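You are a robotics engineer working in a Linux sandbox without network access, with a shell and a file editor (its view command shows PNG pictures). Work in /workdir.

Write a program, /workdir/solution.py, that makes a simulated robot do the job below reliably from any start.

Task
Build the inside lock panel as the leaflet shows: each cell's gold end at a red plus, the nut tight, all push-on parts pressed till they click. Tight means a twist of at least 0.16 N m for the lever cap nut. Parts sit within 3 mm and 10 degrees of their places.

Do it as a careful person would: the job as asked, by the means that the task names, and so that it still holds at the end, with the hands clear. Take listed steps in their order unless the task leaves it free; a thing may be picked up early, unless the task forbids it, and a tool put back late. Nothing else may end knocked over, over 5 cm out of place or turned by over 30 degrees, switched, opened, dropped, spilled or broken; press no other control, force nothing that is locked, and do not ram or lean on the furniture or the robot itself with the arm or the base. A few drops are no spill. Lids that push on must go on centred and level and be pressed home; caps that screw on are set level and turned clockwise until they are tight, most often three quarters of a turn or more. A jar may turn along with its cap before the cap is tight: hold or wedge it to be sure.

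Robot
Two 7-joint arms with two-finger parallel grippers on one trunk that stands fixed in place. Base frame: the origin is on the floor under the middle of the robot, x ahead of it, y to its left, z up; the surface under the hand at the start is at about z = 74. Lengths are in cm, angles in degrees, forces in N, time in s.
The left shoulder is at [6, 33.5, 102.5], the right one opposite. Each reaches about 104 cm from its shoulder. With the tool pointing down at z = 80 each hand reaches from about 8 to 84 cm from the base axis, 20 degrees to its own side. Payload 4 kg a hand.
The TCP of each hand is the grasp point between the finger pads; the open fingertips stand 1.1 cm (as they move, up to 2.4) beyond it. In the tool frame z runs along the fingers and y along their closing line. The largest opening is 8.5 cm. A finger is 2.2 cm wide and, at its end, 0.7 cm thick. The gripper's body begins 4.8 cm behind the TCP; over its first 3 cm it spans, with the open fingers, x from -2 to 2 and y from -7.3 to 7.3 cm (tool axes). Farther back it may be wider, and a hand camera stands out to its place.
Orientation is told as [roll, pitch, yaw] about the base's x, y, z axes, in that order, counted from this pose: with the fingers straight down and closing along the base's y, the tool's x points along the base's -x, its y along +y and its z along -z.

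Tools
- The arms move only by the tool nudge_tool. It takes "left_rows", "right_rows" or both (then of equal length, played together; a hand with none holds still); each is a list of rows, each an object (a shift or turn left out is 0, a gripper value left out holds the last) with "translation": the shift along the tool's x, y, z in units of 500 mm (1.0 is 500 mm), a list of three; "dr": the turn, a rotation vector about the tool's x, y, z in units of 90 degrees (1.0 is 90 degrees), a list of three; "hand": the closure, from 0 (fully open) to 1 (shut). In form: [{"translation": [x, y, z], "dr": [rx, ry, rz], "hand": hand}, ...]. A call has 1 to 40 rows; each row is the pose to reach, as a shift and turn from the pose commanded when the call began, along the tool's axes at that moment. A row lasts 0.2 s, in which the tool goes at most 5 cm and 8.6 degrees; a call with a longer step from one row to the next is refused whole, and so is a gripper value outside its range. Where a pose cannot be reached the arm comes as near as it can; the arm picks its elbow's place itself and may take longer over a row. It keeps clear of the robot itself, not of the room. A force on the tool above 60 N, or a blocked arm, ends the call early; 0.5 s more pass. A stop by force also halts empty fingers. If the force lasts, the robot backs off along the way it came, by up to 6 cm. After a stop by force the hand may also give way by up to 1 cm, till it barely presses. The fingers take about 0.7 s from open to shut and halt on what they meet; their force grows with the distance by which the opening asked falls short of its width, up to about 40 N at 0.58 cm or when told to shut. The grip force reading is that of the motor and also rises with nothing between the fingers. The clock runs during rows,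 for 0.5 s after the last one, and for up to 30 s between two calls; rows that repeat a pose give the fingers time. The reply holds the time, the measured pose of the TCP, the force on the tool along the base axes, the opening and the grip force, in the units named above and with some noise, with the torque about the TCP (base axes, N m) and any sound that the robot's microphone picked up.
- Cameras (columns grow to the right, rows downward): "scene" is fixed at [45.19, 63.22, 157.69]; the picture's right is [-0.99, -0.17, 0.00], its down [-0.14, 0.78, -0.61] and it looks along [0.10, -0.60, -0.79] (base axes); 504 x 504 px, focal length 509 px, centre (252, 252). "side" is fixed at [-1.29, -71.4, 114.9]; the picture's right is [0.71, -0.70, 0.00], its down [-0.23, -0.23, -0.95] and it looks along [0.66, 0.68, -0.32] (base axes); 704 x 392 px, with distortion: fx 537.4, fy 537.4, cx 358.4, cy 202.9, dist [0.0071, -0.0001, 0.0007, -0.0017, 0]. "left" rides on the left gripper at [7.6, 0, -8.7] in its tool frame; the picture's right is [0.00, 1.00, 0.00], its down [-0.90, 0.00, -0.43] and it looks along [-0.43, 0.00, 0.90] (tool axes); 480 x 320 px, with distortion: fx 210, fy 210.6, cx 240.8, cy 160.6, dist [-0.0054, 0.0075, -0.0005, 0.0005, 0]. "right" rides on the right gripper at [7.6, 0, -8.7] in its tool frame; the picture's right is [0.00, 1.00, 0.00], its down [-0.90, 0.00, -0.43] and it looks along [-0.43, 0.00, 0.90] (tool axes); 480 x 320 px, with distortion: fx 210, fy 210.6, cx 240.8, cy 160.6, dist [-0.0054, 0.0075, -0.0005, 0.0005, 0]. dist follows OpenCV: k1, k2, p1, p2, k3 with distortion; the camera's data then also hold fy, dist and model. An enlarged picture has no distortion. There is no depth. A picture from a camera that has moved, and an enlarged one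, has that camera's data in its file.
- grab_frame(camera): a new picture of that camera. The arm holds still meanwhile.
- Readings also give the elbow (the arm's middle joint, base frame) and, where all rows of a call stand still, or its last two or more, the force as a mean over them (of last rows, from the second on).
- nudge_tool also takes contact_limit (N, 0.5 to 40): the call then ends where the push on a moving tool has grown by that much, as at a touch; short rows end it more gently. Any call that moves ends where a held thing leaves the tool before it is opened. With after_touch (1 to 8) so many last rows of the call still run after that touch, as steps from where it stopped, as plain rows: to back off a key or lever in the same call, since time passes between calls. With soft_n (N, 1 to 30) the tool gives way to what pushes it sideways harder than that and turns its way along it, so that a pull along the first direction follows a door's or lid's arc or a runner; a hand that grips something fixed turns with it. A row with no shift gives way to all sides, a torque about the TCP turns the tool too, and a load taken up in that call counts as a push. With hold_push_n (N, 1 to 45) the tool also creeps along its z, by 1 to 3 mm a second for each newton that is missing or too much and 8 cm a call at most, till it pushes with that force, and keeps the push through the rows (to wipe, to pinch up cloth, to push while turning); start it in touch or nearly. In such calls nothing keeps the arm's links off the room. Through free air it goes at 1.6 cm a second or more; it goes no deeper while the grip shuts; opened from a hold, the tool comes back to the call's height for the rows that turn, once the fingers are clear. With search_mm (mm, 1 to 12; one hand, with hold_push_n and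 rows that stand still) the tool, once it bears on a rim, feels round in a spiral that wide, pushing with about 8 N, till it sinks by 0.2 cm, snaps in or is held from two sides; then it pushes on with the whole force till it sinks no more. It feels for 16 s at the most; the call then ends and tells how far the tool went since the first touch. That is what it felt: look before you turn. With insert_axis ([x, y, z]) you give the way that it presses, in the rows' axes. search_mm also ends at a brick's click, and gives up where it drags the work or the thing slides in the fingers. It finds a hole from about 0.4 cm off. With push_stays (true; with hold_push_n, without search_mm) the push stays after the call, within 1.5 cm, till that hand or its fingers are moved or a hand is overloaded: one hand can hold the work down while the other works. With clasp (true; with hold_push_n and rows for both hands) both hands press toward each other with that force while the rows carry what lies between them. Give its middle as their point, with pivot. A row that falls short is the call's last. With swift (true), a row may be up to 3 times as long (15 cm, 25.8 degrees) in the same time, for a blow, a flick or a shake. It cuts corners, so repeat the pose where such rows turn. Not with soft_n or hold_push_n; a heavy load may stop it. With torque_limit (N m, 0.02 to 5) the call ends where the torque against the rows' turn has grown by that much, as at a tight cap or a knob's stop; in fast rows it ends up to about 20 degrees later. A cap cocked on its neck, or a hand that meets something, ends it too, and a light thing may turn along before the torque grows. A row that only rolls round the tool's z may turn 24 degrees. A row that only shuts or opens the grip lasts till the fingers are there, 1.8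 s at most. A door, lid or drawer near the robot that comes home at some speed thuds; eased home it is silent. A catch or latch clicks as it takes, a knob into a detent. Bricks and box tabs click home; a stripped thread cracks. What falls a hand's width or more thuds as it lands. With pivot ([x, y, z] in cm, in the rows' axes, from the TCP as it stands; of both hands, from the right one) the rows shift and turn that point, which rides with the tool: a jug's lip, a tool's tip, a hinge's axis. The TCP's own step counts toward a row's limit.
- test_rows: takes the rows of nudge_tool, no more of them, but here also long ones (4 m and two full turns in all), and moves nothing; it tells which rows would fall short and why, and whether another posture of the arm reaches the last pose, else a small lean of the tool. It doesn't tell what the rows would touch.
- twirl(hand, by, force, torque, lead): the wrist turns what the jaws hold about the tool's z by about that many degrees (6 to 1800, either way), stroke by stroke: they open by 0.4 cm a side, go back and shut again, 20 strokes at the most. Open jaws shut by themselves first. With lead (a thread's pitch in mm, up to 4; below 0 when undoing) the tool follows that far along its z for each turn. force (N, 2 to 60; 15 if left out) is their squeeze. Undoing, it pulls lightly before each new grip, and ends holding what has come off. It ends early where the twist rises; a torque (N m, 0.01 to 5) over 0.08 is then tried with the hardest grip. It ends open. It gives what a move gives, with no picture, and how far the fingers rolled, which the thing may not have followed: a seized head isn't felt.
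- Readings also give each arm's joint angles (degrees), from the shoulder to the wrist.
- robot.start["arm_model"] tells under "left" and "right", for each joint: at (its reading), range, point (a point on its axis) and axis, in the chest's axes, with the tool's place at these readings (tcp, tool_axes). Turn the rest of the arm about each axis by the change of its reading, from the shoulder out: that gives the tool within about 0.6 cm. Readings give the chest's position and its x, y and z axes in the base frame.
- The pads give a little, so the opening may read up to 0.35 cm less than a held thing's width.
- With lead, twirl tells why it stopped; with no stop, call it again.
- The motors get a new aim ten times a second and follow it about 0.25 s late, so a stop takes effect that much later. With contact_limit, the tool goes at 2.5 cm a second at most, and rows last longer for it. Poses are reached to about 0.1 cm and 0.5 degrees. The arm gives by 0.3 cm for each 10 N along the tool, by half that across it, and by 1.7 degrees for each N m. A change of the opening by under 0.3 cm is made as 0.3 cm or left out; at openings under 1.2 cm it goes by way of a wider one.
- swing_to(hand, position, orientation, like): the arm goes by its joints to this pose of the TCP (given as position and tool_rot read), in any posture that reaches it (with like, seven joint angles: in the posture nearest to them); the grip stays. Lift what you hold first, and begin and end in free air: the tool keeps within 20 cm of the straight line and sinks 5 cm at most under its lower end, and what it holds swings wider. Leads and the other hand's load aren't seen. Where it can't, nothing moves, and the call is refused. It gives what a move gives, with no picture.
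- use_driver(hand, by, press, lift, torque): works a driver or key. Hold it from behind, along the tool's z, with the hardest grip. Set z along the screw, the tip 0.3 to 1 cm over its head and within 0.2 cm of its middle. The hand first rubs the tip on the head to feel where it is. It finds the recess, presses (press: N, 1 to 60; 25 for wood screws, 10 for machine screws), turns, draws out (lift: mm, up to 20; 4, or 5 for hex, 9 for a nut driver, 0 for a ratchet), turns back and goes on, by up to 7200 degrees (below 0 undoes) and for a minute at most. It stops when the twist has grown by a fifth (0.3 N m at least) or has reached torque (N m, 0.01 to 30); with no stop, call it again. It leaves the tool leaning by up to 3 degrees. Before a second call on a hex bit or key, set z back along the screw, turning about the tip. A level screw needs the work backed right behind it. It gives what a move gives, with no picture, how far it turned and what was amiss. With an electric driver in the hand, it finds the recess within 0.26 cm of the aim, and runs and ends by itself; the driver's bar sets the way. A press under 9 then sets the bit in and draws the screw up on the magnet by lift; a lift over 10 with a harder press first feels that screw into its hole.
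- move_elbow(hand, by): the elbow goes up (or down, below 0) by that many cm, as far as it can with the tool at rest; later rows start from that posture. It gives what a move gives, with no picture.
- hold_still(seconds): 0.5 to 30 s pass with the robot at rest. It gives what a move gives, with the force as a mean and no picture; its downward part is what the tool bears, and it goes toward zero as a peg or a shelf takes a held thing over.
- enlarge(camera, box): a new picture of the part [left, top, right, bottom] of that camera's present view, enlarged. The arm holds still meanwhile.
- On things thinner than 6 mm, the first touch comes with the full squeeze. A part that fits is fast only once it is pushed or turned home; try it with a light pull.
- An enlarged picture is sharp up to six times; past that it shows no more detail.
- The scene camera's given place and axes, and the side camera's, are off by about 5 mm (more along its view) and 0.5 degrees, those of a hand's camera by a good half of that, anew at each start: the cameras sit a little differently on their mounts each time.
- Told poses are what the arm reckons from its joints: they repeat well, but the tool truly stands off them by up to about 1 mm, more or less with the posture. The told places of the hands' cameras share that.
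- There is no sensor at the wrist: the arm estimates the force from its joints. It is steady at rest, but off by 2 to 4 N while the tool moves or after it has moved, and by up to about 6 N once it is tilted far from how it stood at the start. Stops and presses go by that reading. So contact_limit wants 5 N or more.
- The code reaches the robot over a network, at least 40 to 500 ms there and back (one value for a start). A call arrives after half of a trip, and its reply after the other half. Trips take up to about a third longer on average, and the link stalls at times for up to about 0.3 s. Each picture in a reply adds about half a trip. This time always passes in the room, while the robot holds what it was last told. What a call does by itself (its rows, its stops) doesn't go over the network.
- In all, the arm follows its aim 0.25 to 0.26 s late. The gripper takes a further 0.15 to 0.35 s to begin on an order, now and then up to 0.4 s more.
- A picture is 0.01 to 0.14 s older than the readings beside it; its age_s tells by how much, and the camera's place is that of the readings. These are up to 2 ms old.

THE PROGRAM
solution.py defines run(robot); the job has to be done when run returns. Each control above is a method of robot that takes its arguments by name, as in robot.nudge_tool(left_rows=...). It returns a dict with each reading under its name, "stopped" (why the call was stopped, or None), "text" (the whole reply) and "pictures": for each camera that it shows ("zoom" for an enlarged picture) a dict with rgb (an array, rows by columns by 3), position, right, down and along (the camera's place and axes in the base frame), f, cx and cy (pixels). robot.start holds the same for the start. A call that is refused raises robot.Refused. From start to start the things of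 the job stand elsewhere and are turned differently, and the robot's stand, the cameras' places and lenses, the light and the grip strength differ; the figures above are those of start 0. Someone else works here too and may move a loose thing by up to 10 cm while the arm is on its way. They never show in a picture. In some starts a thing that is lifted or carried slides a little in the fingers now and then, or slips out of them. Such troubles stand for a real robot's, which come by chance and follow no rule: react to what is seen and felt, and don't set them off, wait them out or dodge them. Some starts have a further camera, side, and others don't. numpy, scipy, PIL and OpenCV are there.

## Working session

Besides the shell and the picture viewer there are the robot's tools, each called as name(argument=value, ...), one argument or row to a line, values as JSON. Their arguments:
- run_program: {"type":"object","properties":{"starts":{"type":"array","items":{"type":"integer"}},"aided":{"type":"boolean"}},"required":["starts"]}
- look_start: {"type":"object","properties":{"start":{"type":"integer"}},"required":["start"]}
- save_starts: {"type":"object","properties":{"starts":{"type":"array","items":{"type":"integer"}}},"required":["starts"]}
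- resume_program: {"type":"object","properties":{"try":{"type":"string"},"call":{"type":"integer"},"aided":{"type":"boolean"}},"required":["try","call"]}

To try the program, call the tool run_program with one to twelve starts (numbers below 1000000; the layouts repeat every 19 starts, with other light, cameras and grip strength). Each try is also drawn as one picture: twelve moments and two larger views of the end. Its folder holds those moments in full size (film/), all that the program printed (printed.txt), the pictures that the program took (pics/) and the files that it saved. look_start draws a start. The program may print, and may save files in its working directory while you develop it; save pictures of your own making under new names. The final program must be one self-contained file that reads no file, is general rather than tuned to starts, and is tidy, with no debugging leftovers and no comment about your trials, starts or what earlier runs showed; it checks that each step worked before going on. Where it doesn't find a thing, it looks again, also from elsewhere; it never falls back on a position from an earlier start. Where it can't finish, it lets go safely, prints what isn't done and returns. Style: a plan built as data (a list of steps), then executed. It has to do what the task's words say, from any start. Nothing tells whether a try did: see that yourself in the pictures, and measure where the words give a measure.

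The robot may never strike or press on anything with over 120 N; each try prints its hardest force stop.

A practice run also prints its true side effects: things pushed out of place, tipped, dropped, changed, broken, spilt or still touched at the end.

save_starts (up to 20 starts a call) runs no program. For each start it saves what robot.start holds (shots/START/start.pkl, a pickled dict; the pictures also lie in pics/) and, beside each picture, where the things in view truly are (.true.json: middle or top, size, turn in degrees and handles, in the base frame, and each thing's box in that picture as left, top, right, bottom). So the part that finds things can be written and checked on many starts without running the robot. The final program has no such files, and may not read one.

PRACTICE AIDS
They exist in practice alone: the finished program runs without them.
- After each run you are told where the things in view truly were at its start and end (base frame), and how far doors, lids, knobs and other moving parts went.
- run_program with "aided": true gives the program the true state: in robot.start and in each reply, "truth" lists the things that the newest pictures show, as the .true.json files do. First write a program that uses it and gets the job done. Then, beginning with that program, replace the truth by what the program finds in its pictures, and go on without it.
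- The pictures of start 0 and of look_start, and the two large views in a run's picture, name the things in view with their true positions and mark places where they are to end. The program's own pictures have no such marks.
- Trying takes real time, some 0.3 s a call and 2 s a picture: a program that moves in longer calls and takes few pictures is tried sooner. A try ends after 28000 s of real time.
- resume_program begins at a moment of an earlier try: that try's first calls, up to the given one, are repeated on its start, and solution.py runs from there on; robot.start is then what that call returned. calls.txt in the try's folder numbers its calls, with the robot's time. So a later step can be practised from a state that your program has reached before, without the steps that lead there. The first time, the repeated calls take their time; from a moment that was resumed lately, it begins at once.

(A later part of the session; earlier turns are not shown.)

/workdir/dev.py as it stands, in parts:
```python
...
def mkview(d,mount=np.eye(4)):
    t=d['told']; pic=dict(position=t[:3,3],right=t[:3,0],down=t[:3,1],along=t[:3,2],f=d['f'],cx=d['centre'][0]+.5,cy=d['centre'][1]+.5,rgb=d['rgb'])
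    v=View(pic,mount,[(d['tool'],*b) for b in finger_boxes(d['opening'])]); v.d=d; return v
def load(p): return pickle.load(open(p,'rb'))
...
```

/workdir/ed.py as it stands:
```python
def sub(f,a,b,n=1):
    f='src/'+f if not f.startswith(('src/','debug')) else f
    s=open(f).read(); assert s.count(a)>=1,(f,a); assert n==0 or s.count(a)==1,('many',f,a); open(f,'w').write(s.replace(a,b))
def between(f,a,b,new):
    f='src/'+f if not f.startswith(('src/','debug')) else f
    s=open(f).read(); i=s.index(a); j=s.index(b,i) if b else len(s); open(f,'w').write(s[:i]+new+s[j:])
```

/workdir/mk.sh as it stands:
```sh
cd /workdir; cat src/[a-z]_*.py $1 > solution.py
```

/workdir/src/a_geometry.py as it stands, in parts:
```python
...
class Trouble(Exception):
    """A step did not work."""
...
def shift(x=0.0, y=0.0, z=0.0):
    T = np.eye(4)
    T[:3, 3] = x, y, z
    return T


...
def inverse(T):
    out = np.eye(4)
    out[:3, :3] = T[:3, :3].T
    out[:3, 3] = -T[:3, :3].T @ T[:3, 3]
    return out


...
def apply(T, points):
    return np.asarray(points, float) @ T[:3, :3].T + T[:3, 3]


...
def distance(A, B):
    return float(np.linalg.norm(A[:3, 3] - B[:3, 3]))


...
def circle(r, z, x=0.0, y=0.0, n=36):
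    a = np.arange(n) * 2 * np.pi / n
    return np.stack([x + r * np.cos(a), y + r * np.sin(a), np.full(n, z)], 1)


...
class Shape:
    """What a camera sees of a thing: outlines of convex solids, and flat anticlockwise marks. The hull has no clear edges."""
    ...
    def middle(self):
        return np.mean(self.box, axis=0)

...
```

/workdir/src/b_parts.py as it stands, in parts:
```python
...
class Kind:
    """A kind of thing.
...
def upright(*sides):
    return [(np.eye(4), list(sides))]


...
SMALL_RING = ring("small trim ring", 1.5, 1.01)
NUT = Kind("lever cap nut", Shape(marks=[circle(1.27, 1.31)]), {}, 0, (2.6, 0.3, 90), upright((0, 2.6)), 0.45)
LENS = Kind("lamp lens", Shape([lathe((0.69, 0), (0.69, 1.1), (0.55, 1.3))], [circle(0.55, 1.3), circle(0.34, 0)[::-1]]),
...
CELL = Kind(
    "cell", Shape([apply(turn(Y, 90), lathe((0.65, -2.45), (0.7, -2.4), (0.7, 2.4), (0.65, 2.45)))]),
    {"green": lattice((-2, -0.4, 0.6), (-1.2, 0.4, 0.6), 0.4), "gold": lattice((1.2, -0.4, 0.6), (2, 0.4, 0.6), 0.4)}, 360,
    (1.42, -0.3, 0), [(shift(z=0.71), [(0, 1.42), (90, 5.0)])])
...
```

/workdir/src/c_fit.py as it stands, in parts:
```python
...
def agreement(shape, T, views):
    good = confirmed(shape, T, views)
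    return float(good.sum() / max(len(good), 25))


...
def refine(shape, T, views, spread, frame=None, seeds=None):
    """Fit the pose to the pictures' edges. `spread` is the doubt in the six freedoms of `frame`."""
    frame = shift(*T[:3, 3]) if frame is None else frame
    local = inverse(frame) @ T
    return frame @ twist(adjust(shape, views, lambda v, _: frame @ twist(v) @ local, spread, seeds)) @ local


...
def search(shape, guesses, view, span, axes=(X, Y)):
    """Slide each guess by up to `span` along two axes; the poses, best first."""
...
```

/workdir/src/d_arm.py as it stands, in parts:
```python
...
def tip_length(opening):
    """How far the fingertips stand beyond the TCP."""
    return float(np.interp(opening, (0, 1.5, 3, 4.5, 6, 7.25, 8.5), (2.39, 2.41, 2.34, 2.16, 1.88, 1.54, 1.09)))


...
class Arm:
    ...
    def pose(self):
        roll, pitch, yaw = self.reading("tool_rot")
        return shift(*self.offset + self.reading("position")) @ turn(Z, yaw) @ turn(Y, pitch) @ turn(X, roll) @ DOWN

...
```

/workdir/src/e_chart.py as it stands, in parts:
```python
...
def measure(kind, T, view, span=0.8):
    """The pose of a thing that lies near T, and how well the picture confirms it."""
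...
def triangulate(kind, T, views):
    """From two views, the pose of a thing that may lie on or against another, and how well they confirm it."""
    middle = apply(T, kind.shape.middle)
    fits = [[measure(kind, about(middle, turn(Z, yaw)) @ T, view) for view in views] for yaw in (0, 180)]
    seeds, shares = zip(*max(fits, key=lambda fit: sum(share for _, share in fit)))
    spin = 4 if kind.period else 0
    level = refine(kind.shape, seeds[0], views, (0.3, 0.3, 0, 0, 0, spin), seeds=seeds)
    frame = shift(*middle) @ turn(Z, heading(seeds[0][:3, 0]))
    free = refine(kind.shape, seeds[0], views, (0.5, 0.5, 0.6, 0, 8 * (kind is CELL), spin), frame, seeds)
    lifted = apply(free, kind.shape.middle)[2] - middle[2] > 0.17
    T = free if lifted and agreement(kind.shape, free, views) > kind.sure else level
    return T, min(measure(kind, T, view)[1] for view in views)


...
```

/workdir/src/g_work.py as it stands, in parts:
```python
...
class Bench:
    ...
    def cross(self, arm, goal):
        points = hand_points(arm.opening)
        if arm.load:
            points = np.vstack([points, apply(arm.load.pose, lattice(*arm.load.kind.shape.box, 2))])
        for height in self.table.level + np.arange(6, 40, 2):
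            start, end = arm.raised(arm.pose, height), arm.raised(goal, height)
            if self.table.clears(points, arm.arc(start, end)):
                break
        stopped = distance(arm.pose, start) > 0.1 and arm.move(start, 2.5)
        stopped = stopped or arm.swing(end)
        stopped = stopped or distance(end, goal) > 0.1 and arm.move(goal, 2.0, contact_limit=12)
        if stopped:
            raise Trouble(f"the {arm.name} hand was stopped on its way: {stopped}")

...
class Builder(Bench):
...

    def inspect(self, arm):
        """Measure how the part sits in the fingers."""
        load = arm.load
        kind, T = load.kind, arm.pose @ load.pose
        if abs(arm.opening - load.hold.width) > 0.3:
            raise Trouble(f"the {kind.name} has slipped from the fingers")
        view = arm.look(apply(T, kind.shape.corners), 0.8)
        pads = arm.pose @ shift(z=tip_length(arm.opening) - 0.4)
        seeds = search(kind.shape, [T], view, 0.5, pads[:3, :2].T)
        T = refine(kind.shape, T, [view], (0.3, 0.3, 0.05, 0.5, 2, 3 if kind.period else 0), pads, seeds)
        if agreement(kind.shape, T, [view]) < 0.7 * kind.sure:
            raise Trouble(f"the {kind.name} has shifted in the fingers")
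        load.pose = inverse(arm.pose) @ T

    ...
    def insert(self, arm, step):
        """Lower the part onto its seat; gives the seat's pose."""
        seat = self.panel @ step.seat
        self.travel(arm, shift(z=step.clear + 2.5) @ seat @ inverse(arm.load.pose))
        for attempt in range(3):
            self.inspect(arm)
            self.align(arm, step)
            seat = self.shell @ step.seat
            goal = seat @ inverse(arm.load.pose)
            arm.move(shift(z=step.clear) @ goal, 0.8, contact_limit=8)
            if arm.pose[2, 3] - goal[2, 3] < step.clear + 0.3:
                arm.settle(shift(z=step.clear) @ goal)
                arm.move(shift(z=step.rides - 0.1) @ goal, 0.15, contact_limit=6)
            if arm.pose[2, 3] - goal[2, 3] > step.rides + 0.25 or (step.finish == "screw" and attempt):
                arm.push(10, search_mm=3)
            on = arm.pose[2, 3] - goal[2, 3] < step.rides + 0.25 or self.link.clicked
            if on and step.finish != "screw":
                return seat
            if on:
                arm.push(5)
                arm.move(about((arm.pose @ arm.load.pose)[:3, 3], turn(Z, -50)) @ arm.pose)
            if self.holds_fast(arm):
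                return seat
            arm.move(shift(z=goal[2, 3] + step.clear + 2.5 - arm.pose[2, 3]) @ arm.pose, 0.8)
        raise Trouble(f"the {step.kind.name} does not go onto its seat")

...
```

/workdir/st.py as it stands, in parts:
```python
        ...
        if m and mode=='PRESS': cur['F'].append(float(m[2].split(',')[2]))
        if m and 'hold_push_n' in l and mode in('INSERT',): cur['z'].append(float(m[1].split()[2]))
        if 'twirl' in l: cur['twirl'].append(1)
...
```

```bash
cd /workdir; cat > /tmp/e.py <<'E'
from ed import *
sub('e_chart.py','''    lifted = apply(free, kind.shape.middle)[2] - middle[2] > 0.17
    T = free if lifted and agreement(kind.shape, free, views) > kind.sure else level
''','''    rise = apply(free, kind.shape.middle)[2] - middle[2]
    gain = agreement(kind.shape, free, views) - agreement(kind.shape, level, views)
    least_rise, least_gain = (0.17, 0.0) if kind is CELL else (0.35, 0.25)
    T = free if rise > least_rise and gain > least_gain else level
''')
E
./py /tmp/e.py; cat > n3.py <<'E'
exec(open('dev.py').read()); np.set_printoptions(precision=3,suppress=True,linewidth=200)
V=[]
for run in sorted(glob.glob('runs/019_*')+glob.glob('runs/025_*')+glob.glob('runs/030_*')):
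    d=load(run+'/data.pkl'); lv=d['panel'][2,3]
    vs=[v for v in d['views'] if v.get('kind')==NUT.name and v['tag'] in('examine','confirm') and abs(v['P'][2,3]-lv)<.1 and agreement(NUT.shape,v['P'],[mkview(v,v['mount'])])>.45]
    if len(vs)>=4 and max(distance(v['P'],vs[0]['P']) for v in vs[:4])<.5: V.append([mkview(dict(v,truth=None),v['mount']) for v in vs[:4]])
print(len(V))
for r in(1.24,1.27,1.3,1.33):
  for z in(1.31,1.4):
    S=Shape(marks=[circle(r,z)]); K=Kind('n',S,{},0); o=[];sp=[]
    for g in V:
        m=[measure(K,v.d['P'],v) for v in g]; o.append([s for _,s in m]); sp.append(np.linalg.norm(np.std([T[:2,3] for T,_ in m],0)))
    print(r,z,np.mean(o,0),np.min(o,0),np.median(sp).round(3))
E
./py n3.py
```

```text
16
1.24 1.31 [0.721 0.865 0.789 0.793] [0.615 0.633 0.719 0.68 ] 0.053
1.24 1.4 [0.727 0.821 0.785 0.811] [0.615 0.633 0.732 0.755] 0.044
1.27 1.31 [0.684 0.593 0.759 0.789] [0.528 0.4   0.598 0.721] 0.05
1.27 1.4 [0.723 0.638 0.713 0.737] [0.566 0.52  0.627 0.625] 0.046
1.3 1.31 [0.991 0.49  0.733 0.687] [0.944 0.192 0.404 0.547] 0.057
1.3 1.4 [0.954 0.493 0.627 0.644] [0.759 0.36  0.385 0.495] 0.054
1.33 1.31 [0.578 0.438 0.425 0.59 ] [0.436 0.321 0.298 0.529] 0.076
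1.33 1.4 [0.462 0.418 0.418 0.492] [0.236 0.346 0.317 0.352] 0.095
```

```bash
cd /workdir; cat > /tmp/e.py <<'E'
from ed import *
sub('b_parts.py','circle(1.27, 1.31)]), {}, 0, (2.6, 0.3, 90), upright((0, 2.6)), 0.45)','circle(1.24, 1.4)]), {}, 0, (2.6, 0.3, 90), upright((0, 2.6)), 0.48)')
sub('g_work.py','''    def inspect(self, arm):
        """Measure how the part sits in the fingers."""
        load = arm.load
        kind, T = load.kind, arm.pose @ load.pose
        if abs(arm.opening - load.hold.width) > 0.3:
            raise Trouble(f"the {kind.name} has slipped from the fingers")
''','''    def feel_load(self, arm):
        if abs(arm.opening - arm.load.hold.width) > 0.3:
            raise Trouble(f"the {arm.load.kind.name} has slipped from the fingers")

    def inspect(self, arm):
        """Measure how the part sits in the fingers."""
        self.feel_load(arm)
        load = arm.load
        kind, T = load.kind, arm.pose @ load.pose
''')
sub('g_work.py','''            on = arm.pose[2, 3]''','''            self.feel_load(arm)
            on = arm.pose[2, 3]''')
E
./py /tmp/e.py; cat > n4.py <<'E'
exec(open('dev.py').read()); np.set_printoptions(precision=2,suppress=True,linewidth=200)
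for run in sorted(glob.glob('runs/030_*')):
    d=load(run+'/data.pkl'); o=[]
    for v in d['views']:
        if v.get('kind')==NUT.name and v['tag']=='inspect':
            w=mkview(v,v['mount']); pads=v['tool']@shift(z=tip_length(v['opening'])-.4); T=v['P']
            P=refine(NUT.shape,T,[w],(.3,.3,.05,.5,2,0),pads,search(NUT.shape,[T],w,.5,pads[:3,:2].T))
            o.append(f"{agreement(NUT.shape,P,[w]):.2f} {(inverse(pads)@P)[:2,3]-(inverse(pads)@T)[:2,3]}")
    print(run[9:],*o)
E
./py n4.py; grep -h -A8 "search_mm" runs/030_start2[0-8]/log.txt | grep -c xxx; for s in 20 21 22 24 25 26 27 28; do awk '/DONE paddle/,0' runs/030_start$s/log.txt | awk '/INSERT/,/SCREW/' | grep -E "search|: 6|hold_push_n': 5" | sed -E 's/ +/ /g; s/nudge //; s/contact_limit/cl/; s/hold_push_n/hp/; s/F \[[^]]*\]//; s/the (left|right) tool went since the first touch//; s/stopped in row//' | cut -c1-110 | sed "s/^/$s /"; done
```

```text
start19 0.88 [0.05 0.03] 0.95 [0.04 0.01]
start20 0.79 [0.03 0.03] 0.81 [0.02 0.03] 0.87 [0.13 0.04] 0.89 [ 0.12 -0.03]
start21 0.85 [ 0.08 -0.04] 0.79 [0.04 0.01] 0.86 [ 0.07 -0.08] 0.89 [0.06 0.02]
start22 0.83 [0.04 0.02] 0.89 [ 0.04 -0.01] 0.96 [0.06 0.04]
start23
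start24 0.87 [ 0.04 -0.02] 0.92 [0.03 0.03]
start25 0.93 [0.14 0.01] 0.92 [0.04 0.  ]
start26 0.89 [ 0.06 -0.02] 0.95 [ 0.05 -0.01] 0.98 [0.01 0.02]
start27 0.87 [0.08 0.01] 0.94 [0.04 0.01] 0.98 [ 0.   -0.03]
start28 0.93 [0.12 0.  ] 0.92 [ 0.03 -0.  ]
0
20  1094.8 #667 r {'cl': 6} tip [0.16 1.62 7.74]  w 2.6 
20  1096.6 #668 r {'hp': 5} tip [0.18 1.64 7.74]  w 2.6 
21  1167.6 #706 r {'cl': 6} tip [0.03 1.25 7.61]  w 2.52 
21  1169.4 #707 r {'hp': 5} tip [0.03 1.25 7.61]  w 2.52 
22  1149.0 #709 l {'cl': 6} tip [-0.06 1.03 7.75]  w 2.56 
22  1150.8 #710 l {'hp': 5} tip [-0.05 1.02 7.75]  w 2.56 
22  1170.2 #726 l {'cl': 6} tip [-0.11 1.03 7.73]  w 2.56 
22  1183.7 #727 l {'hp': 10, 'search_mm': 3} tip [0.1 1.23 7.42]  w 2.53 [': [0.19, 0.21, -0.31]', ' 6 (left hand
22  1185.5 #728 l {'hp': 5} tip [0.1 1.22 7.41]  w 2.53 
24  1347.9 #763 l {'cl': 6} tip [-0.05 1.08 7.57]  w 2.6 [' 10 (left hand)']
24  1349.9 #764 l {'hp': 5} tip [-0.05 1.08 7.57]  w 2.6 
25  1113.0 #675 l {'cl': 6} tip [-0. 1.09 7.64]  w 2.53 
25  1114.8 #676 l {'hp': 5} tip [-0. 1.09 7.64]  w 2.53 
26  1217.3 #728 l {'cl': 6} tip [-0.2 0.86 7.76]  w 2.55 
26  1219.2 #729 l {'hp': 5} tip [-0.19 0.85 7.76]  w 2.55 
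26  1237.6 #743 l {'cl': 6} tip [-0.17 1.08 7.68]  w 2.55 
26  1254.6 #744 l {'hp': 10, 'search_mm': 3} tip [-0.05 1.15 7.51]  w 2.52 [': [0.11, 0.09, -0.18]']
26  1256.5 #745 l {'hp': 5} tip [-0.04 1.15 7.51]  w 2.52 
27  1254.4 #781 l {'cl': 6} tip [0.17 1.08 7.73]  w 2.52 [' 11 (left hand)']
27  1256.2 #782 l {'hp': 5} tip [0.18 1.08 7.73]  w 2.52 
27  1272.7 #795 l {'cl': 6} tip [0.17 1.15 7.79]  w 2.52 
27  1281.7 #796 l {'hp': 10, 'search_mm': 3} tip [-0.06 1.27 7.56]  w 2.52 [': [-0.22, 0.13, -0.24]', ' 6 (left h
27  1283.5 #797 l {'hp': 5} tip [-0.04 1.28 7.55]  w 2.52 
28  1425.5 #760 l {'cl': 6} tip [0.08 1.02 7.63]  w 2.55 
28  1427.5 #761 l {'hp': 5} tip [0.08 1.02 7.62]  w 2.55 
```

```bash
cd /workdir; sh mk.sh debug.py; ./py -c "import solution"; rm -f runs/01[0-7]_*/data.pkl runs/02[0-4]_*/data.pkl; df -h . | tail -1
```

```text
/dev/vda        252G  7.1G   75G   9% /
```

run_program(
  starts=[23,29,30,31,32,33,34,35,36,37],
  aided=true,
)

```text
start 23: the program ran to its end; ended at 1350 s after 723 calls; force stops 0; side effects: none; picture: runs/031_start23/film.png
truly, at the start (base frame, cm): large trim ring middle [44.9, 35.0, 74.4], turned 54.0 degrees; medium trim ring middle [40.4, 16.1, 74.4], turned -17.0 degrees; small trim ring middle [37.8, 2.6, 74.4], turned -58.0 degrees; paddle lever middle [59.2, 28.3, 75.2], turned 1.0 degrees; battery cell middle [41.7, -17.4, 74.7], turned -55.0 degrees; battery cell middle [48.4, -31.7, 75.0], turned -87.0 degrees; battery cell middle [33.8, -40.1, 74.7], turned -178.0 degrees; battery cell middle [46.5, -44.3, 75.3], turned -107.0 degrees; lever cap nut middle [55.6, 18.2, 74.7], turned 68.0 degrees; turn piece middle [63.3, -0.3, 75.0], turned -14.0 degrees; privacy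 button middle [40.4, 9.8, 74.8], turned 78.0 degrees; lamp lens middle [44.6, -0.9, 74.6], turned 56.0 degrees; radio module middle [65.3, -28.1, 74.5], turned 118.0 degrees; cell bay cover middle [70.7, -40.5, 74.6], turned 121.0 degrees; inside panel shell middle [54.0, -5.0, 78.1], turned -90.0 degrees; cell rest middle [45.1, -40.9, 74.5], turned -78.0 degrees
truly, at the end (base frame, cm): large trim ring middle [54.0, -3.8, 77.9], turned -47.0 degrees; medium trim ring middle [54.1, 1.8, 77.9], turned 23.0 degrees; small trim ring middle [54.1, 6.6, 77.9], turned -38.0 degrees; paddle lever middle [49.7, -3.7, 79.5], turned -91.0 degrees; battery cell middle [54.0, -17.8, 76.6], turned -90.0 degrees; battery cell middle [54.0, -14.2, 76.6], turned -90.0 degrees; battery cell middle [54.0, -15.9, 76.6], turned 90.0 degrees; battery cell middle [54.0, -19.6, 76.6], turned 90.0 degrees; lever cap nut middle [54.0, -3.8, 81.4], turned 52.0 degrees; turn piece middle [54.1, 1.8, 79.4], turned 90.0 degrees; privacy button middle [54.1, 6.6, 79.1], turned 98.0 degrees; lamp lens middle [54.1, 10.1, 78.2], turned 115.0 degrees; radio module middle [54.0, -10.8, 76.7], turned -91.0 degrees; cell bay cover middle [53.9, -14.6, 77.9], turned -91.0 degrees; cell rest middle [45.0, -40.9, 74.5], turned -78.0 degrees

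start 29: the program ran to its end; ended at 1690 s after 750 calls; force stops 0; side effects: none; picture: runs/031_start29/film.png
truly, at the start (base frame, cm): large trim ring middle [41.3, -9.8, 74.4], turned 19.0 degrees; medium trim ring middle [48.9, 15.5, 74.4], turned 78.0 degrees; small trim ring middle [46.6, 29.8, 74.4], turned 151.0 degrees; paddle lever middle [60.4, 16.4, 75.2], turned 4.0 degrees; battery cell middle [40.9, -27.6, 74.7], turned -83.0 degrees; battery cell middle [34.7, -36.9, 74.7], turned 136.0 degrees; battery cell middle [42.9, -41.7, 75.3], turned 169.0 degrees; battery cell middle [48.7, -36.2, 74.7], turned 80.0 degrees; lever cap nut middle [63.7, -6.9, 74.7], turned 150.0 degrees; turn piece middle [65.2, 26.4, 75.0], turned 7.0 degrees; privacy button middle [40.6, 22.9, 74.8], turned -95.0 degrees; lamp lens middle [43.9, -0.4, 74.6], turned -99.0 degrees; radio module middle [37.8, -22.1, 74.5], turned 88.0 degrees; cell bay cover middle [60.4, -40.5, 74.6], turned -32.0 degrees; cell rest middle [42.5, -42.0, 74.5], turned -90.0 degrees; inside panel shell middle [54.0, -10.0, 78.1], turned -90.0 degrees
truly, at the end (base frame, cm): large trim ring middle [54.0, -8.7, 77.9], turned 39.0 degrees; medium trim ring middle [54.0, -3.1, 77.9], turned 99.0 degrees; small trim ring middle [54.1, 1.7, 77.9], turned -9.0 degrees; paddle lever middle [49.7, -8.6, 79.5], turned -91.0 degrees; battery cell middle [54.0, -21.0, 76.6], turned 90.0 degrees; battery cell middle [54.0, -19.1, 76.6], turned -90.0 degrees; battery cell middle [54.0, -24.6, 76.6], turned 90.0 degrees; battery cell middle [54.0, -22.7, 76.6], turned -91.0 degrees; lever cap nut middle [54.0, -8.7, 81.4], turned 87.0 degrees; turn piece middle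 [54.1, -3.1, 79.4], turned 90.0 degrees; privacy button middle [54.1, 1.7, 79.1], turned -56.0 degrees; lamp lens middle [54.1, 5.2, 78.2], turned -39.0 degrees; radio module middle [54.0, -15.7, 76.7], turned -89.0 degrees; cell bay cover middle [53.9, -19.5, 77.9], turned 90.0 degrees; cell rest middle [42.5, -42.0, 74.5], turned -90.0 degrees
Trouble: the hand was stopped on its way.

start 30: the program ran to its end; ended at 1405 s after 774 calls; force stops 0; side effects: none; picture: runs/031_start30/film.png
truly, at the start (base frame, cm): large trim ring middle [51.1, 38.4, 74.4], turned 72.0 degrees; medium trim ring middle [42.4, 27.8, 74.4], turned 16.0 degrees; small trim ring middle [52.6, 14.3, 74.4], turned -45.0 degrees; paddle lever middle [68.0, 20.3, 75.2], turned 18.0 degrees; battery cell middle [44.8, -27.7, 74.7], turned -172.0 degrees; battery cell middle [40.3, -35.9, 74.7], turned 71.0 degrees; battery cell middle [40.1, -45.2, 74.7], turned -63.0 degrees; battery cell middle [46.5, -56.5, 74.7], turned -90.0 degrees; lever cap nut middle [70.4, 11.0, 74.7], turned -1.0 degrees; turn piece middle [48.8, -14.1, 75.0], turned -128.0 degrees; privacy button middle [44.6, 18.1, 74.8], turned 90.0 degrees; lamp lens middle [42.3, -15.5, 74.6], turned -11.0 degrees; radio module middle [47.2, -21.2, 74.5], turned -133.0 degrees; cell bay cover middle [69.7, -27.0, 74.6], turned -97.0 degrees; inside panel shell middle [59.0, -10.0, 78.1], turned -90.0 degrees; cell rest middle [47.5, -42.0, 74.5], turned -90.0 degrees
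truly, at the end (base frame, cm): large trim ring middle [59.0, -8.9, 77.9], turned -28.0 degrees; medium trim ring middle [59.1, -3.3, 77.9], turned -46.0 degrees; small trim ring middle [59.1, 1.5, 77.9], turned -146.0 degrees; paddle lever middle [54.7, -8.8, 79.5], turned -91.0 degrees; battery cell middle [59.0, -19.3, 76.6], turned -90.0 degrees; battery cell middle [59.0, -21.1, 76.6], turned 90.0 degrees; battery cell middle [59.0, -22.9, 76.6], turned -90.0 degrees; battery cell middle [59.0, -24.6, 76.6], turned 89.0 degrees; lever cap nut middle [59.0, -8.8, 81.4], turned -16.0 degrees; turn piece middle [59.1, -3.2, 79.4], turned -90.0 degrees; privacy button middle [59.1, 1.6, 79.1], turned 75.0 degrees; lamp lens middle [59.1, 5.1, 78.2], turned -52.0 degrees; radio module middle [59.0, -15.8, 76.7], turned -91.0 degrees; cell bay cover middle [58.9, -19.6, 77.9], turned -90.0 degrees; cell rest middle [47.5, -42.0, 74.5], turned -90.0 degrees
Trouble: no hand can take the cell bay cover where it lies.
Trouble: no hand can take the cell bay cover where it lies.
Trouble: no hand can take the cell bay cover where it lies.
Trouble: no hand can take the cell bay cover where it lies.
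Trouble: the cell bay cover is not where it was seen.
Trouble: the right hand was stopped on its way: stopped (right hand): the held thing left the tool; the commanded pose is now the measured one.

start 31: the program ran to its end; ended at 1542 s after 714 calls; force stops 0; side effects: none; picture: runs/031_start31/film.png
truly, at the start (base frame, cm): large trim ring middle [43.9, 32.6, 74.4], turned -78.0 degrees; medium trim ring middle [42.7, 39.8, 74.4], turned 114.0 degrees; small trim ring middle [42.2, 21.4, 74.4], turned -121.0 degrees; paddle lever middle [72.0, 28.0, 75.2], turned 165.0 degrees; battery cell middle [46.8, -19.6, 74.7], turned 43.0 degrees; battery cell middle [55.9, -24.9, 74.7], turned 85.0 degrees; battery cell middle [51.4, -39.5, 75.3], turned -99.0 degrees; battery cell middle [42.6, -36.9, 74.7], turned -153.0 degrees; lever cap nut middle [53.2, 31.4, 74.7], turned 121.0 degrees; turn piece middle [70.8, 3.9, 75.0], turned 164.0 degrees; privacy button middle [67.5, -2.5, 74.8], turned -105.0 degrees; lamp lens middle [38.5, 3.7, 74.6], turned 164.0 degrees; radio module middle [71.7, -12.6, 74.5], turned 109.0 degrees; cell bay cover middle [71.0, -28.4, 74.6], turned -61.0 degrees; inside panel shell middle [59.0, -5.0, 78.1], turned -90.0 degrees; cell rest middle [51.8, -37.2, 74.5], turned -99.0 degrees
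truly, at the end (base frame, cm): large trim ring middle [59.1, -3.7, 77.9], turned 162.0 degrees; medium trim ring middle [59.1, 1.9, 77.9], turned 13.0 degrees; small trim ring middle [59.1, 6.7, 77.9], turned 159.0 degrees; paddle lever middle [54.7, -3.6, 79.5], turned -91.0 degrees; battery cell middle [59.0, -14.1, 76.6], turned -91.0 degrees; battery cell middle [59.0, -19.6, 76.6], turned -90.0 degrees; battery cell middle [59.0, -17.7, 76.6], turned -90.0 degrees; battery cell middle [59.0, -16.0, 76.6], turned 89.0 degrees; lever cap nut middle [59.0, -3.7, 81.4], turned 28.0 degrees; turn piece middle [59.1, 1.9, 79.4], turned 90.0 degrees; privacy button middle [59.1, 6.7, 79.1], turned -4.0 degrees; lamp lens middle [59.1, 10.2, 78.2], turned 104.0 degrees; radio module middle [59.0, -10.7, 76.7], turned -91.0 degrees; cell bay cover middle [58.9, -14.5, 77.9], turned 89.0 degrees; cell rest middle [51.8, -37.2, 74.5], turned -99.0 degrees

start 32: the program ran to its end; ended at 1177 s after 610 calls; force stops 0; side effects: none; picture: runs/031_start32/film.png
truly, at the start (base frame, cm): large trim ring middle [75.6, 12.1, 74.4], turned 29.0 degrees; medium trim ring middle [49.4, 18.3, 74.4], turned -116.0 degrees; small trim ring middle [47.3, 27.9, 74.4], turned -57.0 degrees; paddle lever middle [58.9, 22.8, 75.2], turned 146.0 degrees; battery cell middle [59.9, -28.5, 74.7], turned 31.0 degrees; battery cell middle [52.5, -34.7, 75.3], turned -90.0 degrees; battery cell middle [63.4, -37.9, 74.7], turned -107.0 degrees; battery cell middle [57.7, -56.3, 74.7], turned -41.0 degrees; lever cap nut middle [77.6, 3.6, 74.7], turned 66.0 degrees; turn piece middle [76.1, -10.9, 75.0], turned -149.0 degrees; privacy button middle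 [52.4, -1.4, 74.8], turned -163.0 degrees; lamp lens middle [45.7, -36.8, 74.6], turned -152.0 degrees; radio module middle [44.4, -44.6, 74.5], turned -49.0 degrees; cell bay cover middle [76.7, -37.5, 74.6], turned -37.0 degrees; cell rest middle [52.5, -37.0, 74.5], turned -90.0 degrees; inside panel shell middle [64.0, -5.0, 78.1], turned -90.0 degrees
truly, at the end (base frame, cm): large trim ring middle [75.6, 12.1, 74.4], turned 29.0 degrees; medium trim ring middle [49.4, 18.3, 74.4], turned -116.0 degrees; small trim ring middle [47.3, 27.9, 74.4], turned -57.0 degrees; paddle lever middle [58.9, 22.8, 75.2], turned 146.0 degrees; battery cell middle [59.9, -28.5, 74.7], turned 31.0 degrees; battery cell middle [52.5, -34.7, 75.3], turned -90.0 degrees; battery cell middle [63.4, -37.9, 74.7], turned -107.0 degrees; battery cell middle [57.7, -56.3, 74.7], turned -41.0 degrees; lever cap nut middle [77.6, 3.6, 74.7], turned 66.0 degrees; turn piece middle [76.1, -10.9, 75.0], turned -149.0 degrees; privacy button middle [52.4, -1.4, 74.8], turned -163.0 degrees; lamp lens middle [45.7, -36.8, 74.6], turned -152.0 degrees; radio module middle [63.8, -10.7, 77.4], turned -89.0 degrees; cell bay cover middle [76.7, -37.5, 74.6], turned -37.0 degrees; cell rest middle [52.5, -37.0, 74.5], turned -90.0 degrees
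Trouble: the right hand was stopped on its way: stopped in row 2 (right hand): the held thing left the tool; the commanded pose is now the measured one.
Trouble: the radio module was not found.
Trouble: the radio module was not found.
Trouble: the radio module was not found.
Trouble: the radio module was not found.
Trouble: the radio module was not found.
Trouble: the radio module was not found.
Trouble: the radio module was not found.
Trouble: the radio module was not found.
Stopped, as the radio module could not be fitted. Not fitted: radio module, cell, cell, cell, cell, cell bay cover, large trim ring, medium trim ring, small trim ring, lamp lens, privacy button, turn piece, paddle lever, lever cap nut.

start 33: the program ran to its end; ended at 1450 s after 704 calls; force stops 0; side effects: none; picture: runs/031_start33/film.png
truly, at the start (base frame, cm): large trim ring middle [41.1, -6.3, 74.4], turned 119.0 degrees; medium trim ring middle [47.6, 31.5, 74.4], turned -116.0 degrees; small trim ring middle [54.1, 15.3, 74.4], turned 75.0 degrees; paddle lever middle [63.2, 9.2, 75.2], turned -166.0 degrees; battery cell middle [41.5, -19.6, 74.7], turned 30.0 degrees; battery cell middle [37.7, -33.0, 75.3], turned -81.0 degrees; battery cell middle [39.9, -42.1, 75.3], turned -90.0 degrees; battery cell middle [50.9, -55.2, 74.7], turned -129.0 degrees; lever cap nut middle [53.7, 21.2, 74.7], turned 81.0 degrees; turn piece middle [41.1, 6.2, 75.0], turned -112.0 degrees; privacy button middle [66.8, -12.8, 74.8], turned -97.0 degrees; lamp lens middle [64.4, -4.8, 74.6], turned 86.0 degrees; radio module middle [66.5, -21.2, 74.5], turned 78.0 degrees; cell bay cover middle [52.4, -43.5, 74.6], turned 167.0 degrees; inside panel shell middle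 [54.0, -10.0, 78.1], turned -90.0 degrees; cell rest middle [39.9, -39.8, 74.5], turned -90.0 degrees
truly, at the end (base frame, cm): large trim ring middle [54.0, -8.9, 77.9], turned 78.0 degrees; medium trim ring middle [54.1, -3.3, 77.9], turned 123.0 degrees; small trim ring middle [54.1, 1.5, 77.9], turned -66.0 degrees; paddle lever middle [49.7, -8.7, 79.5], turned -91.0 degrees; battery cell middle [54.0, -21.1, 76.6], turned 90.0 degrees; battery cell middle [54.0, -19.3, 76.6], turned -90.0 degrees; battery cell middle [54.0, -24.6, 76.6], turned 90.0 degrees; battery cell middle [54.0, -22.9, 76.6], turned -90.0 degrees; lever cap nut middle [54.0, -8.8, 81.4], turned -21.0 degrees; turn piece middle [54.1, -3.2, 79.4], turned -90.0 degrees; privacy button middle [54.1, 1.6, 79.1], turned -18.0 degrees; lamp lens middle [54.1, 5.1, 78.2], turned 146.0 degrees; radio module middle [54.0, -15.8, 76.7], turned -91.0 degrees; cell bay cover middle [53.9, -19.6, 77.9], turned -90.0 degrees; cell rest middle [39.9, -39.8, 74.5], turned -90.0 degrees
Trouble: the cell bay cover is not where it was seen.

start 34: the program ran to its end; ended at 1445 s after 668 calls; force stops 0; side effects: none; picture: runs/031_start34/film.png
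truly, at the start (base frame, cm): large trim ring middle [37.3, 3.6, 74.4], turned -137.0 degrees; medium trim ring middle [42.1, 27.2, 74.4], turned -147.0 degrees; small trim ring middle [57.9, 19.7, 74.4], turned -9.0 degrees; paddle lever middle [49.3, 38.9, 75.2], turned 145.0 degrees; battery cell middle [44.3, -24.2, 74.7], turned 72.0 degrees; battery cell middle [37.2, -29.1, 74.7], turned -177.0 degrees; battery cell middle [50.5, -43.6, 75.1], turned -83.0 degrees; battery cell middle [50.8, -51.9, 74.7], turned 95.0 degrees; lever cap nut middle [43.9, 13.4, 74.7], turned 159.0 degrees; turn piece middle [66.1, 33.0, 75.0], turned -134.0 degrees; privacy button middle [48.7, 21.8, 74.8], turned -91.0 degrees; lamp lens middle [43.8, -4.0, 74.6], turned -115.0 degrees; radio module middle [66.3, -8.8, 74.5], turned -99.0 degrees; cell bay cover middle [62.4, -31.8, 74.6], turned 103.0 degrees; inside panel shell middle [54.0, -5.0, 78.1], turned -90.0 degrees; cell rest middle [45.0, -41.1, 74.5], turned -79.0 degrees
truly, at the end (base frame, cm): large trim ring middle [53.9, -3.9, 77.9], turned 163.0 degrees; medium trim ring middle [53.9, 1.7, 77.9], turned 93.0 degrees; small trim ring middle [53.9, 6.5, 77.9], turned -89.0 degrees; paddle lever middle [49.7, -3.8, 79.5], turned -91.0 degrees; battery cell middle [54.1, -16.1, 76.6], turned 90.0 degrees; battery cell middle [54.1, -19.7, 76.6], turned 90.0 degrees; battery cell middle [54.1, -14.3, 76.6], turned -90.0 degrees; battery cell middle [54.1, -17.9, 76.6], turned -90.0 degrees; lever cap nut middle [54.0, -3.9, 81.4], turned 122.0 degrees; turn piece middle [54.0, 1.7, 79.4], turned -89.0 degrees; privacy button middle [53.9, 6.5, 79.1], turned -120.0 degrees; lamp lens middle [53.9, 10.0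, 78.2], turned -54.0 degrees; radio module middle [54.0, -10.9, 76.7], turned -89.0 degrees; cell bay cover middle [54.0, -14.7, 77.9], turned -90.0 degrees; cell rest middle [45.0, -41.1, 74.5], turned -79.0 degrees
Trouble: the privacy button is not where it was seen.

start 35: the program ran to its end; ended at 1368 s after 761 calls; force stops 0; side effects: none; picture: runs/031_start35/film.png
truly, at the start (base frame, cm): large trim ring middle [51.2, 24.6, 74.4], turned -141.0 degrees; medium trim ring middle [45.6, 41.2, 74.4], turned 62.0 degrees; small trim ring middle [39.3, 2.0, 74.4], turned -17.0 degrees; paddle lever middle [61.2, 33.3, 75.2], turned 146.0 degrees; battery cell middle [38.0, -20.1, 74.7], turned 150.0 degrees; battery cell middle [53.9, -35.9, 74.7], turned 23.0 degrees; battery cell middle [36.9, -40.6, 74.7], turned -153.0 degrees; battery cell middle [49.1, -48.4, 75.0], turned -102.0 degrees; lever cap nut middle [64.1, -10.5, 74.7], turned -7.0 degrees; turn piece middle [44.7, 28.7, 75.0], turned 177.0 degrees; privacy button middle [65.7, -18.3, 74.8], turned 30.0 degrees; lamp lens middle [67.6, 11.4, 74.6], turned 44.0 degrees; radio module middle [42.8, 21.3, 74.5], turned 13.0 degrees; cell bay cover middle [64.7, -34.2, 74.6], turned 76.0 degrees; inside panel shell middle [54.0, -5.0, 78.1], turned -90.0 degrees; cell rest middle [44.8, -38.5, 74.5], turned -97.0 degrees
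truly, at the end (base frame, cm): large trim ring middle [54.0, -3.8, 77.9], turned 77.0 degrees; medium trim ring middle [54.0, 1.7, 77.9], turned -177.0 degrees; small trim ring middle [54.1, 6.5, 77.9], turned 22.0 degrees; paddle lever middle [49.7, -3.7, 79.5], turned -92.0 degrees; battery cell middle [54.0, -16.0, 76.6], turned 89.0 degrees; battery cell middle [54.0, -17.9, 76.6], turned -91.0 degrees; battery cell middle [54.0, -19.6, 76.6], turned 89.0 degrees; battery cell middle [54.0, -14.2, 76.6], turned -90.0 degrees; lever cap nut middle [54.0, -3.8, 81.4], turned 77.0 degrees; turn piece middle [54.1, 1.8, 79.4], turned -91.0 degrees; privacy button middle [54.1, 6.6, 79.1], turned 169.0 degrees; lamp lens middle [54.1, 10.1, 78.2], turned -37.0 degrees; radio module middle [54.0, -10.8, 76.7], turned -90.0 degrees; cell bay cover middle [53.9, -14.6, 77.9], turned 90.0 degrees; cell rest middle [44.8, -38.5, 74.5], turned -97.0 degrees
Trouble: the right hand was stopped on its way: stopped in row 3 (right hand): the held thing left the tool; the commanded pose is now the measured one.
Trouble: the medium trim ring is not where it was seen.
Trouble: the left hand was stopped on its way: stopped (left hand): the held thing left the tool; the commanded pose is now the measured one.

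start 36: the program ran to its end; ended at 1414 s after 749 calls; force stops 0; side effects: none; picture: runs/031_start36/film.png
truly, at the start (base frame, cm): large trim ring middle [44.5, 24.9, 74.4], turned -76.0 degrees; medium trim ring middle [37.5, 30.9, 74.4], turned -154.0 degrees; small trim ring middle [39.0, 37.5, 74.4], turned -177.0 degrees; paddle lever middle [58.7, 37.5, 75.2], turned -113.0 degrees; battery cell middle [38.9, -1.7, 74.7], turned 70.0 degrees; battery cell middle [35.9, -20.5, 74.7], turned 15.0 degrees; battery cell middle [49.3, -23.6, 75.1], turned -128.0 degrees; battery cell middle [34.2, -33.2, 74.7], turned 30.0 degrees; lever cap nut middle [64.7, 26.5, 74.7], turned 100.0 degrees; turn piece middle [35.9, 14.4, 75.0], turned -123.0 degrees; privacy button middle [46.4, 10.1, 74.8], turned 8.0 degrees; lamp lens middle [67.4, -8.0, 74.6], turned -177.0 degrees; radio module middle [66.7, 16.9, 74.5], turned -98.0 degrees; cell bay cover middle [58.6, -28.8, 74.6], turned -112.0 degrees; cell rest middle [44.3, -24.4, 74.5], turned -99.0 degrees; inside panel shell middle [54.0, 10.0, 78.1], turned -90.0 degrees
truly, at the end (base frame, cm): large trim ring middle [54.0, 11.3, 77.9], turned -137.0 degrees; medium trim ring middle [54.0, 16.9, 77.9], turned 85.0 degrees; small trim ring middle [54.1, 21.7, 77.9], turned 82.0 degrees; paddle lever middle [49.7, 11.3, 79.5], turned -91.0 degrees; battery cell middle [54.0, -4.6, 76.6], turned 90.0 degrees; battery cell middle [54.0, -2.8, 76.6], turned -90.0 degrees; battery cell middle [54.0, 0.9, 76.6], turned -90.0 degrees; battery cell middle [54.0, -1.0, 76.6], turned 90.0 degrees; lever cap nut middle [54.0, 11.3, 81.4], turned -75.0 degrees; turn piece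 middle [54.1, 16.9, 79.4], turned -91.0 degrees; privacy button middle [54.1, 21.7, 79.1], turned -92.0 degrees; lamp lens middle [54.1, 25.2, 78.2], turned 17.0 degrees; radio module middle [54.0, 4.3, 76.7], turned -89.0 degrees; cell bay cover middle [53.9, 0.5, 77.9], turned -90.0 degrees; cell rest middle [44.3, -24.4, 74.5], turned -99.0 degrees

start 37: the program ran to its end; ended at 1448 s after 766 calls; force stops 0; side effects: none; picture: runs/031_start37/film.png
truly, at the start (base frame, cm): large trim ring middle [41.1, 32.0, 74.4], turned -65.0 degrees; medium trim ring middle [29.6, 38.3, 74.4], turned -155.0 degrees; small trim ring middle [46.1, 38.6, 74.4], turned -82.0 degrees; paddle lever middle [56.4, 8.8, 75.2], turned 142.0 degrees; battery cell middle [35.0, -22.1, 74.7], turned 128.0 degrees; battery cell middle [37.1, -33.8, 75.3], turned -85.0 degrees; battery cell middle [27.6, -32.0, 74.7], turned -2.0 degrees; battery cell middle [27.1, -40.1, 74.7], turned 51.0 degrees; lever cap nut middle [33.6, 23.0, 74.7], turned -115.0 degrees; turn piece middle [32.3, 3.7, 75.0], turned 168.0 degrees; privacy button middle [61.8, 18.7, 74.8], turned 151.0 degrees; lamp lens middle [27.6, -7.3, 74.6], turned -27.0 degrees; radio module middle [28.6, -20.3, 74.5], turned 149.0 degrees; cell bay cover middle [53.6, -39.4, 74.6], turned 45.0 degrees; cell rest middle [37.4, -36.1, 74.5], turned -85.0 degrees; inside panel shell middle [44.0, 0.0, 78.1], turned -90.0 degrees
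truly, at the end (base frame, cm): large trim ring middle [44.0, 1.1, 77.9], turned 155.0 degrees; medium trim ring middle [44.1, 6.8, 77.9], turned -176.0 degrees; small trim ring middle [44.1, 11.6, 77.9], turned -122.0 degrees; paddle lever middle [39.7, 1.3, 79.5], turned -92.0 degrees; battery cell middle [44.0, -11.1, 76.6], turned 90.0 degrees; battery cell middle [44.0, -14.7, 76.6], turned 90.0 degrees; battery cell middle [44.0, -12.9, 76.6], turned -91.0 degrees; battery cell middle [44.0, -9.2, 76.6], turned -90.0 degrees; lever cap nut middle [44.0, 1.2, 81.4], turned -117.0 degrees; turn piece middle [44.1, 6.8, 79.4], turned 90.0 degrees; privacy button middle [44.1, 11.6, 79.1], turned 30.0 degrees; lamp lens middle [44.1, 15.1, 78.2], turned -47.0 degrees; radio module middle [44.0, -5.8, 76.7], turned -90.0 degrees; cell bay cover middle [43.9, -9.6, 77.9], turned 90.0 degrees; cell rest middle [37.4, -36.1, 74.5], turned -85.0 degrees
```

```bash
cd /workdir; F='s/ +/ /g; s/nudge //; s/contact_limit/cl/; s/hold_push_n/hp/; s/ cpu.*//'; awk '/FIND/,0' runs/031_start32/log.txt | sed -E "$F" | cut -c1-170 | head -40; echo; for s in 29 30 35; do echo == $s; grep -B3 -A1 "held thing left" runs/031_start$s/log.txt | grep -v TROUBLE | sed -E "$F" | cut -c1-150; done; echo; awk '/FIND cell bay/,/DONE cell bay/' runs/031_start30/log.txt | grep -E "recog|triang|route|TROUBLE|confirm" | sed -E "$F" | cut -c1-150 | head -30
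```

```text
 131.3 FIND radio module #58
 139.6 recognise radio module #61 [-18.7 -40.73 0.54 -85.85 -32.03 32.06] 0.95
 142.0 triangulate [-18.7 -40.73 0.54 -85.85 -32.05 32.08] 0.92
 142.0 route right w 3.4 fits False tilt 0 cost 0.84 to [-12.55 -4.75 0.5 -52.56 -90.53 90.62] last False
 142.0 PICK #63
 149.0 #64 r {} tip [-27.03 -36.01 12.79] F [1.2, -0.1, -0.6] w 4.53 
 155.2 confirm #66 [ 0.01 -0.02 0. ] 0.92
 161.6 #70 r {'cl': 7} tip [-19.49 -39.75 0.39] F [0.1, 1.7, -0.3] w 4.53 
 161.6 confirm #71 [ 0.01 -0.01 0. ] 0.78
 163.6 #72 r {} tip [-19.47 -39.76 0.28] F [0.1, 1.8, -0.2] w 3.4 
 165.2 inspect #74 [-0.13 -0.05 0.07 -0.05 0.24 0.13] free [-0.21 0.16 -0.25] ag 0.79 y -0.05
 165.2 picked w 3.4
 165.2 SET_DOWN #74
 171.4 #77 r {'cl': 12} tip [-13.61 -5.46 3.31] F [0.2, 0.1, -1.1] w 3.4 
 171.4 inspect #78 [-0.01 0.08 0.04 0. -0.21 -0.18] free [-0.04 0.08 -0.54] ag 0.86 y 0.03
 177.8 #82 r {'cl': 6} tip [-13.69 -5.36 0.31] F [0.5, -0.4, -0.7] w 3.4 
 181.3 route left w 3.4 fits False tilt 55 cost 1.37 to [-13.45 12.55 -0.01 -0.06 0. -0.23] last False
 181.3 PICK #84
 187.5 #85 l {} tip [-32.08 56.9 27.85] F [-0.3, -1.2, -0.8] w 4.53 
 206.4 confirm #88 [0.04 0.06 0. ] 0.93
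 213.1 #92 l {'cl': 7} tip [-15.3 -6.3 0.27] F [-0.1, 0.9, 1.3] w 4.53 
 213.1 confirm #93 [-0. -0.02 0. ] 0.85
 215.6 #94 l {} tip [-15.33 -6.3 0.14] F [-0.4, 1.4, 0.3] w 3.4 
 217.1 inspect #96 [ 0.01 -0.05 0.05 -0.18 -0.49 0.88] free [-0. 0.08 -0.63] ag 0.8 y -0.06
 217.1 picked w 3.4
 217.1 SET_DOWN #96
 231.4 #99 l {'cl': 12} tip [-13.55 10.57 3.94] F [-0.9, 0.5, 1.8] w 3.4 
 231.4 inspect #100 [ 0.04 0.13 0.04 -0.03 -0.63 0.02] free [ 0.02 0.06 -0.53] ag 0.86 y 0.07
 237.7 #104 l {'cl': 6} tip [-13.42 10.58 1.02] F [0.1, 0.7, 2.8] w 3.4 
 241.2 route right w 1.0 fits True tilt 0 cost 0.07 to [-0. -5.8 1.33 0. 0. 0. ] last True
 241.2 PICK #106
 242.8 #107 r {} tip [-32.11 -47.15 27.56] F [-0.9, -0.2, -1.7] w 2.08 
 255.7 confirm #110 [-0.07 0. 0. ] 0.91
 262.1 #114 r {'cl': 7} tip [-13.6 12.52 1.66] F [0.3, 1.4, -0.9] w 2.08 
 262.1 confirm #115 [-0.02 -0.01 0. ] 0.92
 264.2 #116 r {} tip [-13.57 12.54 1.55] F [0.3, 1.7, -0.5] w 1.0 
 265.8 inspect #118 [ 0.01 -0.04 -0. -0.85 -0.15 0.5 ] free [-0. 0.19 -3.6 ] ag 0.71 y -0.03
 265.8 picked w 1.0
 265.8 INSERT #118
 271.1 #121 r {'cl': 12} tip [ 0.01 -5.89 9.92] F [1.5, 0.8, -1.9] w 0.0 ['stopped in row 2 (right hand): the held thing left the tool; the commanded pose is now the meas

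== 29
 189.1 SET_DOWN #75
 208.2 #78 l {'cl': 12} tip [19.08 29.27 3.3 ] F [1.4, 0.1, 1.1] w 2.8 
 208.2 inspect #79 [ 0.08 -0.04 -0.02 -0.01 -0.1 -0.16] free [ 0.08 -0.03 -0.05] ag 0.95 y -0.01
 210.4 #80 l {} tip [18.98 29.41 1.07] F [1.6, -0.4, 0.5] w 0.0 ['stopped in row 2 (left hand): the held thing left the tool; the commanded pose is no
== 30
 939.6 inspect #596 [-0.05 0.08 0.02 -0.06 0.08 0. ] free [-0.08 0.05 0.07] ag 0.82 y 0.08
 939.6 picked w 2.23
 939.6 INSERT #596
 944.1 #598 swing r {} tip [-6.54 20.5 11.65] F [0.1, -2.7, 0.2] w 0.0 ['heard: thud', 'stopped (right hand): the held thing left the tool; the comman
 944.1 RECOVER #598
== 35
 296.3 inspect #164 [ 0.05 0.07 -0. -0. 0.22 -0.12] free [ 0.06 -0.02 0.41] ag 0.79 y 0.07
 296.3 picked w 1.39
 296.3 INSERT #164
 297.5 #165 r {} tip [-13.66 -2.65 7.6 ] F [1.1, -1.0, -2.0] w 0.0 ['stopped in row 3 (right hand): the held thing left the tool; the commanded pose i
 297.5 RECOVER #165
--
 703.8 inspect #468 [-0.05 -0.11 0.01 0.2 0.2 0. ] free [-0.05 0.01 0.18] ag 0.92 y -0.11
 703.8 picked w 3.7
 703.8 INSERT #468
 706.9 #470 swing l {} tip [-2.66 36.99 11.73] F [0.9, -1.3, -2.8] w 0.0 ['heard: thud', 'stopped (left hand): the held thing left the tool; the comma
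 706.9 RECOVER #470

 554.6 recognise cell bay cover #355 [ 10.73 -17.04 -0. 0.01 -0. 173.19] 0.99
 557.0 triangulate [ 10.73 -17.03 -0. 0. 0. -6.69] 0.94
 557.0 first_leg TROUBLE no hand can take the cell bay cover where it lies
 560.6 recognise cell bay cover #359 [ 10.74 -17.06 -0. 0.01 -0. 173.18] 0.94
 562.9 triangulate [ 10.74 -17.05 -0. 0. 0. -6.64] 0.93
 562.9 first_leg TROUBLE no hand can take the cell bay cover where it lies
 567.0 recognise cell bay cover #363 [ 10.74 -17.05 -0. 0.01 -0. 173.13] 0.96
 570.0 triangulate [ 10.74 -17.04 -0. 0.01 -0. 173.34] 0.92
 570.0 first_leg TROUBLE no hand can take the cell bay cover where it lies
 574.2 recognise cell bay cover #367 [ 10.75 -17.06 -0. 0.01 -0. 173.16] 0.98
 577.2 triangulate [ 10.74 -17.03 -0. 0.01 -0. 173.33] 0.93
 577.2 first_leg TROUBLE no hand can take the cell bay cover where it lies
 580.6 recognise cell bay cover #371 [ 10.75 -17.04 -0. 0.01 -0. 173.16] 0.97
 582.9 triangulate [ 10.75 -17.04 -0. 0.01 -0. 173.28] 0.92
 582.9 route right w 5.8 fits False tilt 35 cost 19.19 to [ 6.31 -36.74 -0. 0. 0. -59.91] last False
 592.0 confirm #377 [-0.05 0.02 0. ] 0.94
 598.1 confirm #382 [0.04 0.25 0. ] 0.0
 598.1 confirm TROUBLE the cell bay cover is not where it was seen
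 598.1 pick TROUBLE the cell bay cover is not where it was seen
 608.8 recognise cell bay cover #389 [ 10.74 -17.05 -0. 0.01 -0. 172.98] 0.99
 611.2 triangulate [ 10.75 -17.05 -0. 0.01 -0. 173.18] 0.98
 611.2 route right w 5.8 fits False tilt 35 cost 18.96 to [ 6.31 -36.74 -0. 0.01 -0. 120.09] last False
 626.3 confirm #395 [-0.04 0.07 0. ] 0.95
 632.1 confirm #400 [ 0.03 -0.01 0. ] 0.8
 652.9 route right w 5.8 fits True tilt 0 cost 0.07 to [ 0. -9.6 3.2 0. 0. 0. ] last True
 657.9 confirm #416 [ 0.02 -0.11 0. ] 0.91
 663.8 confirm #421 [-0.02 0.01 0. ] 0.98
```

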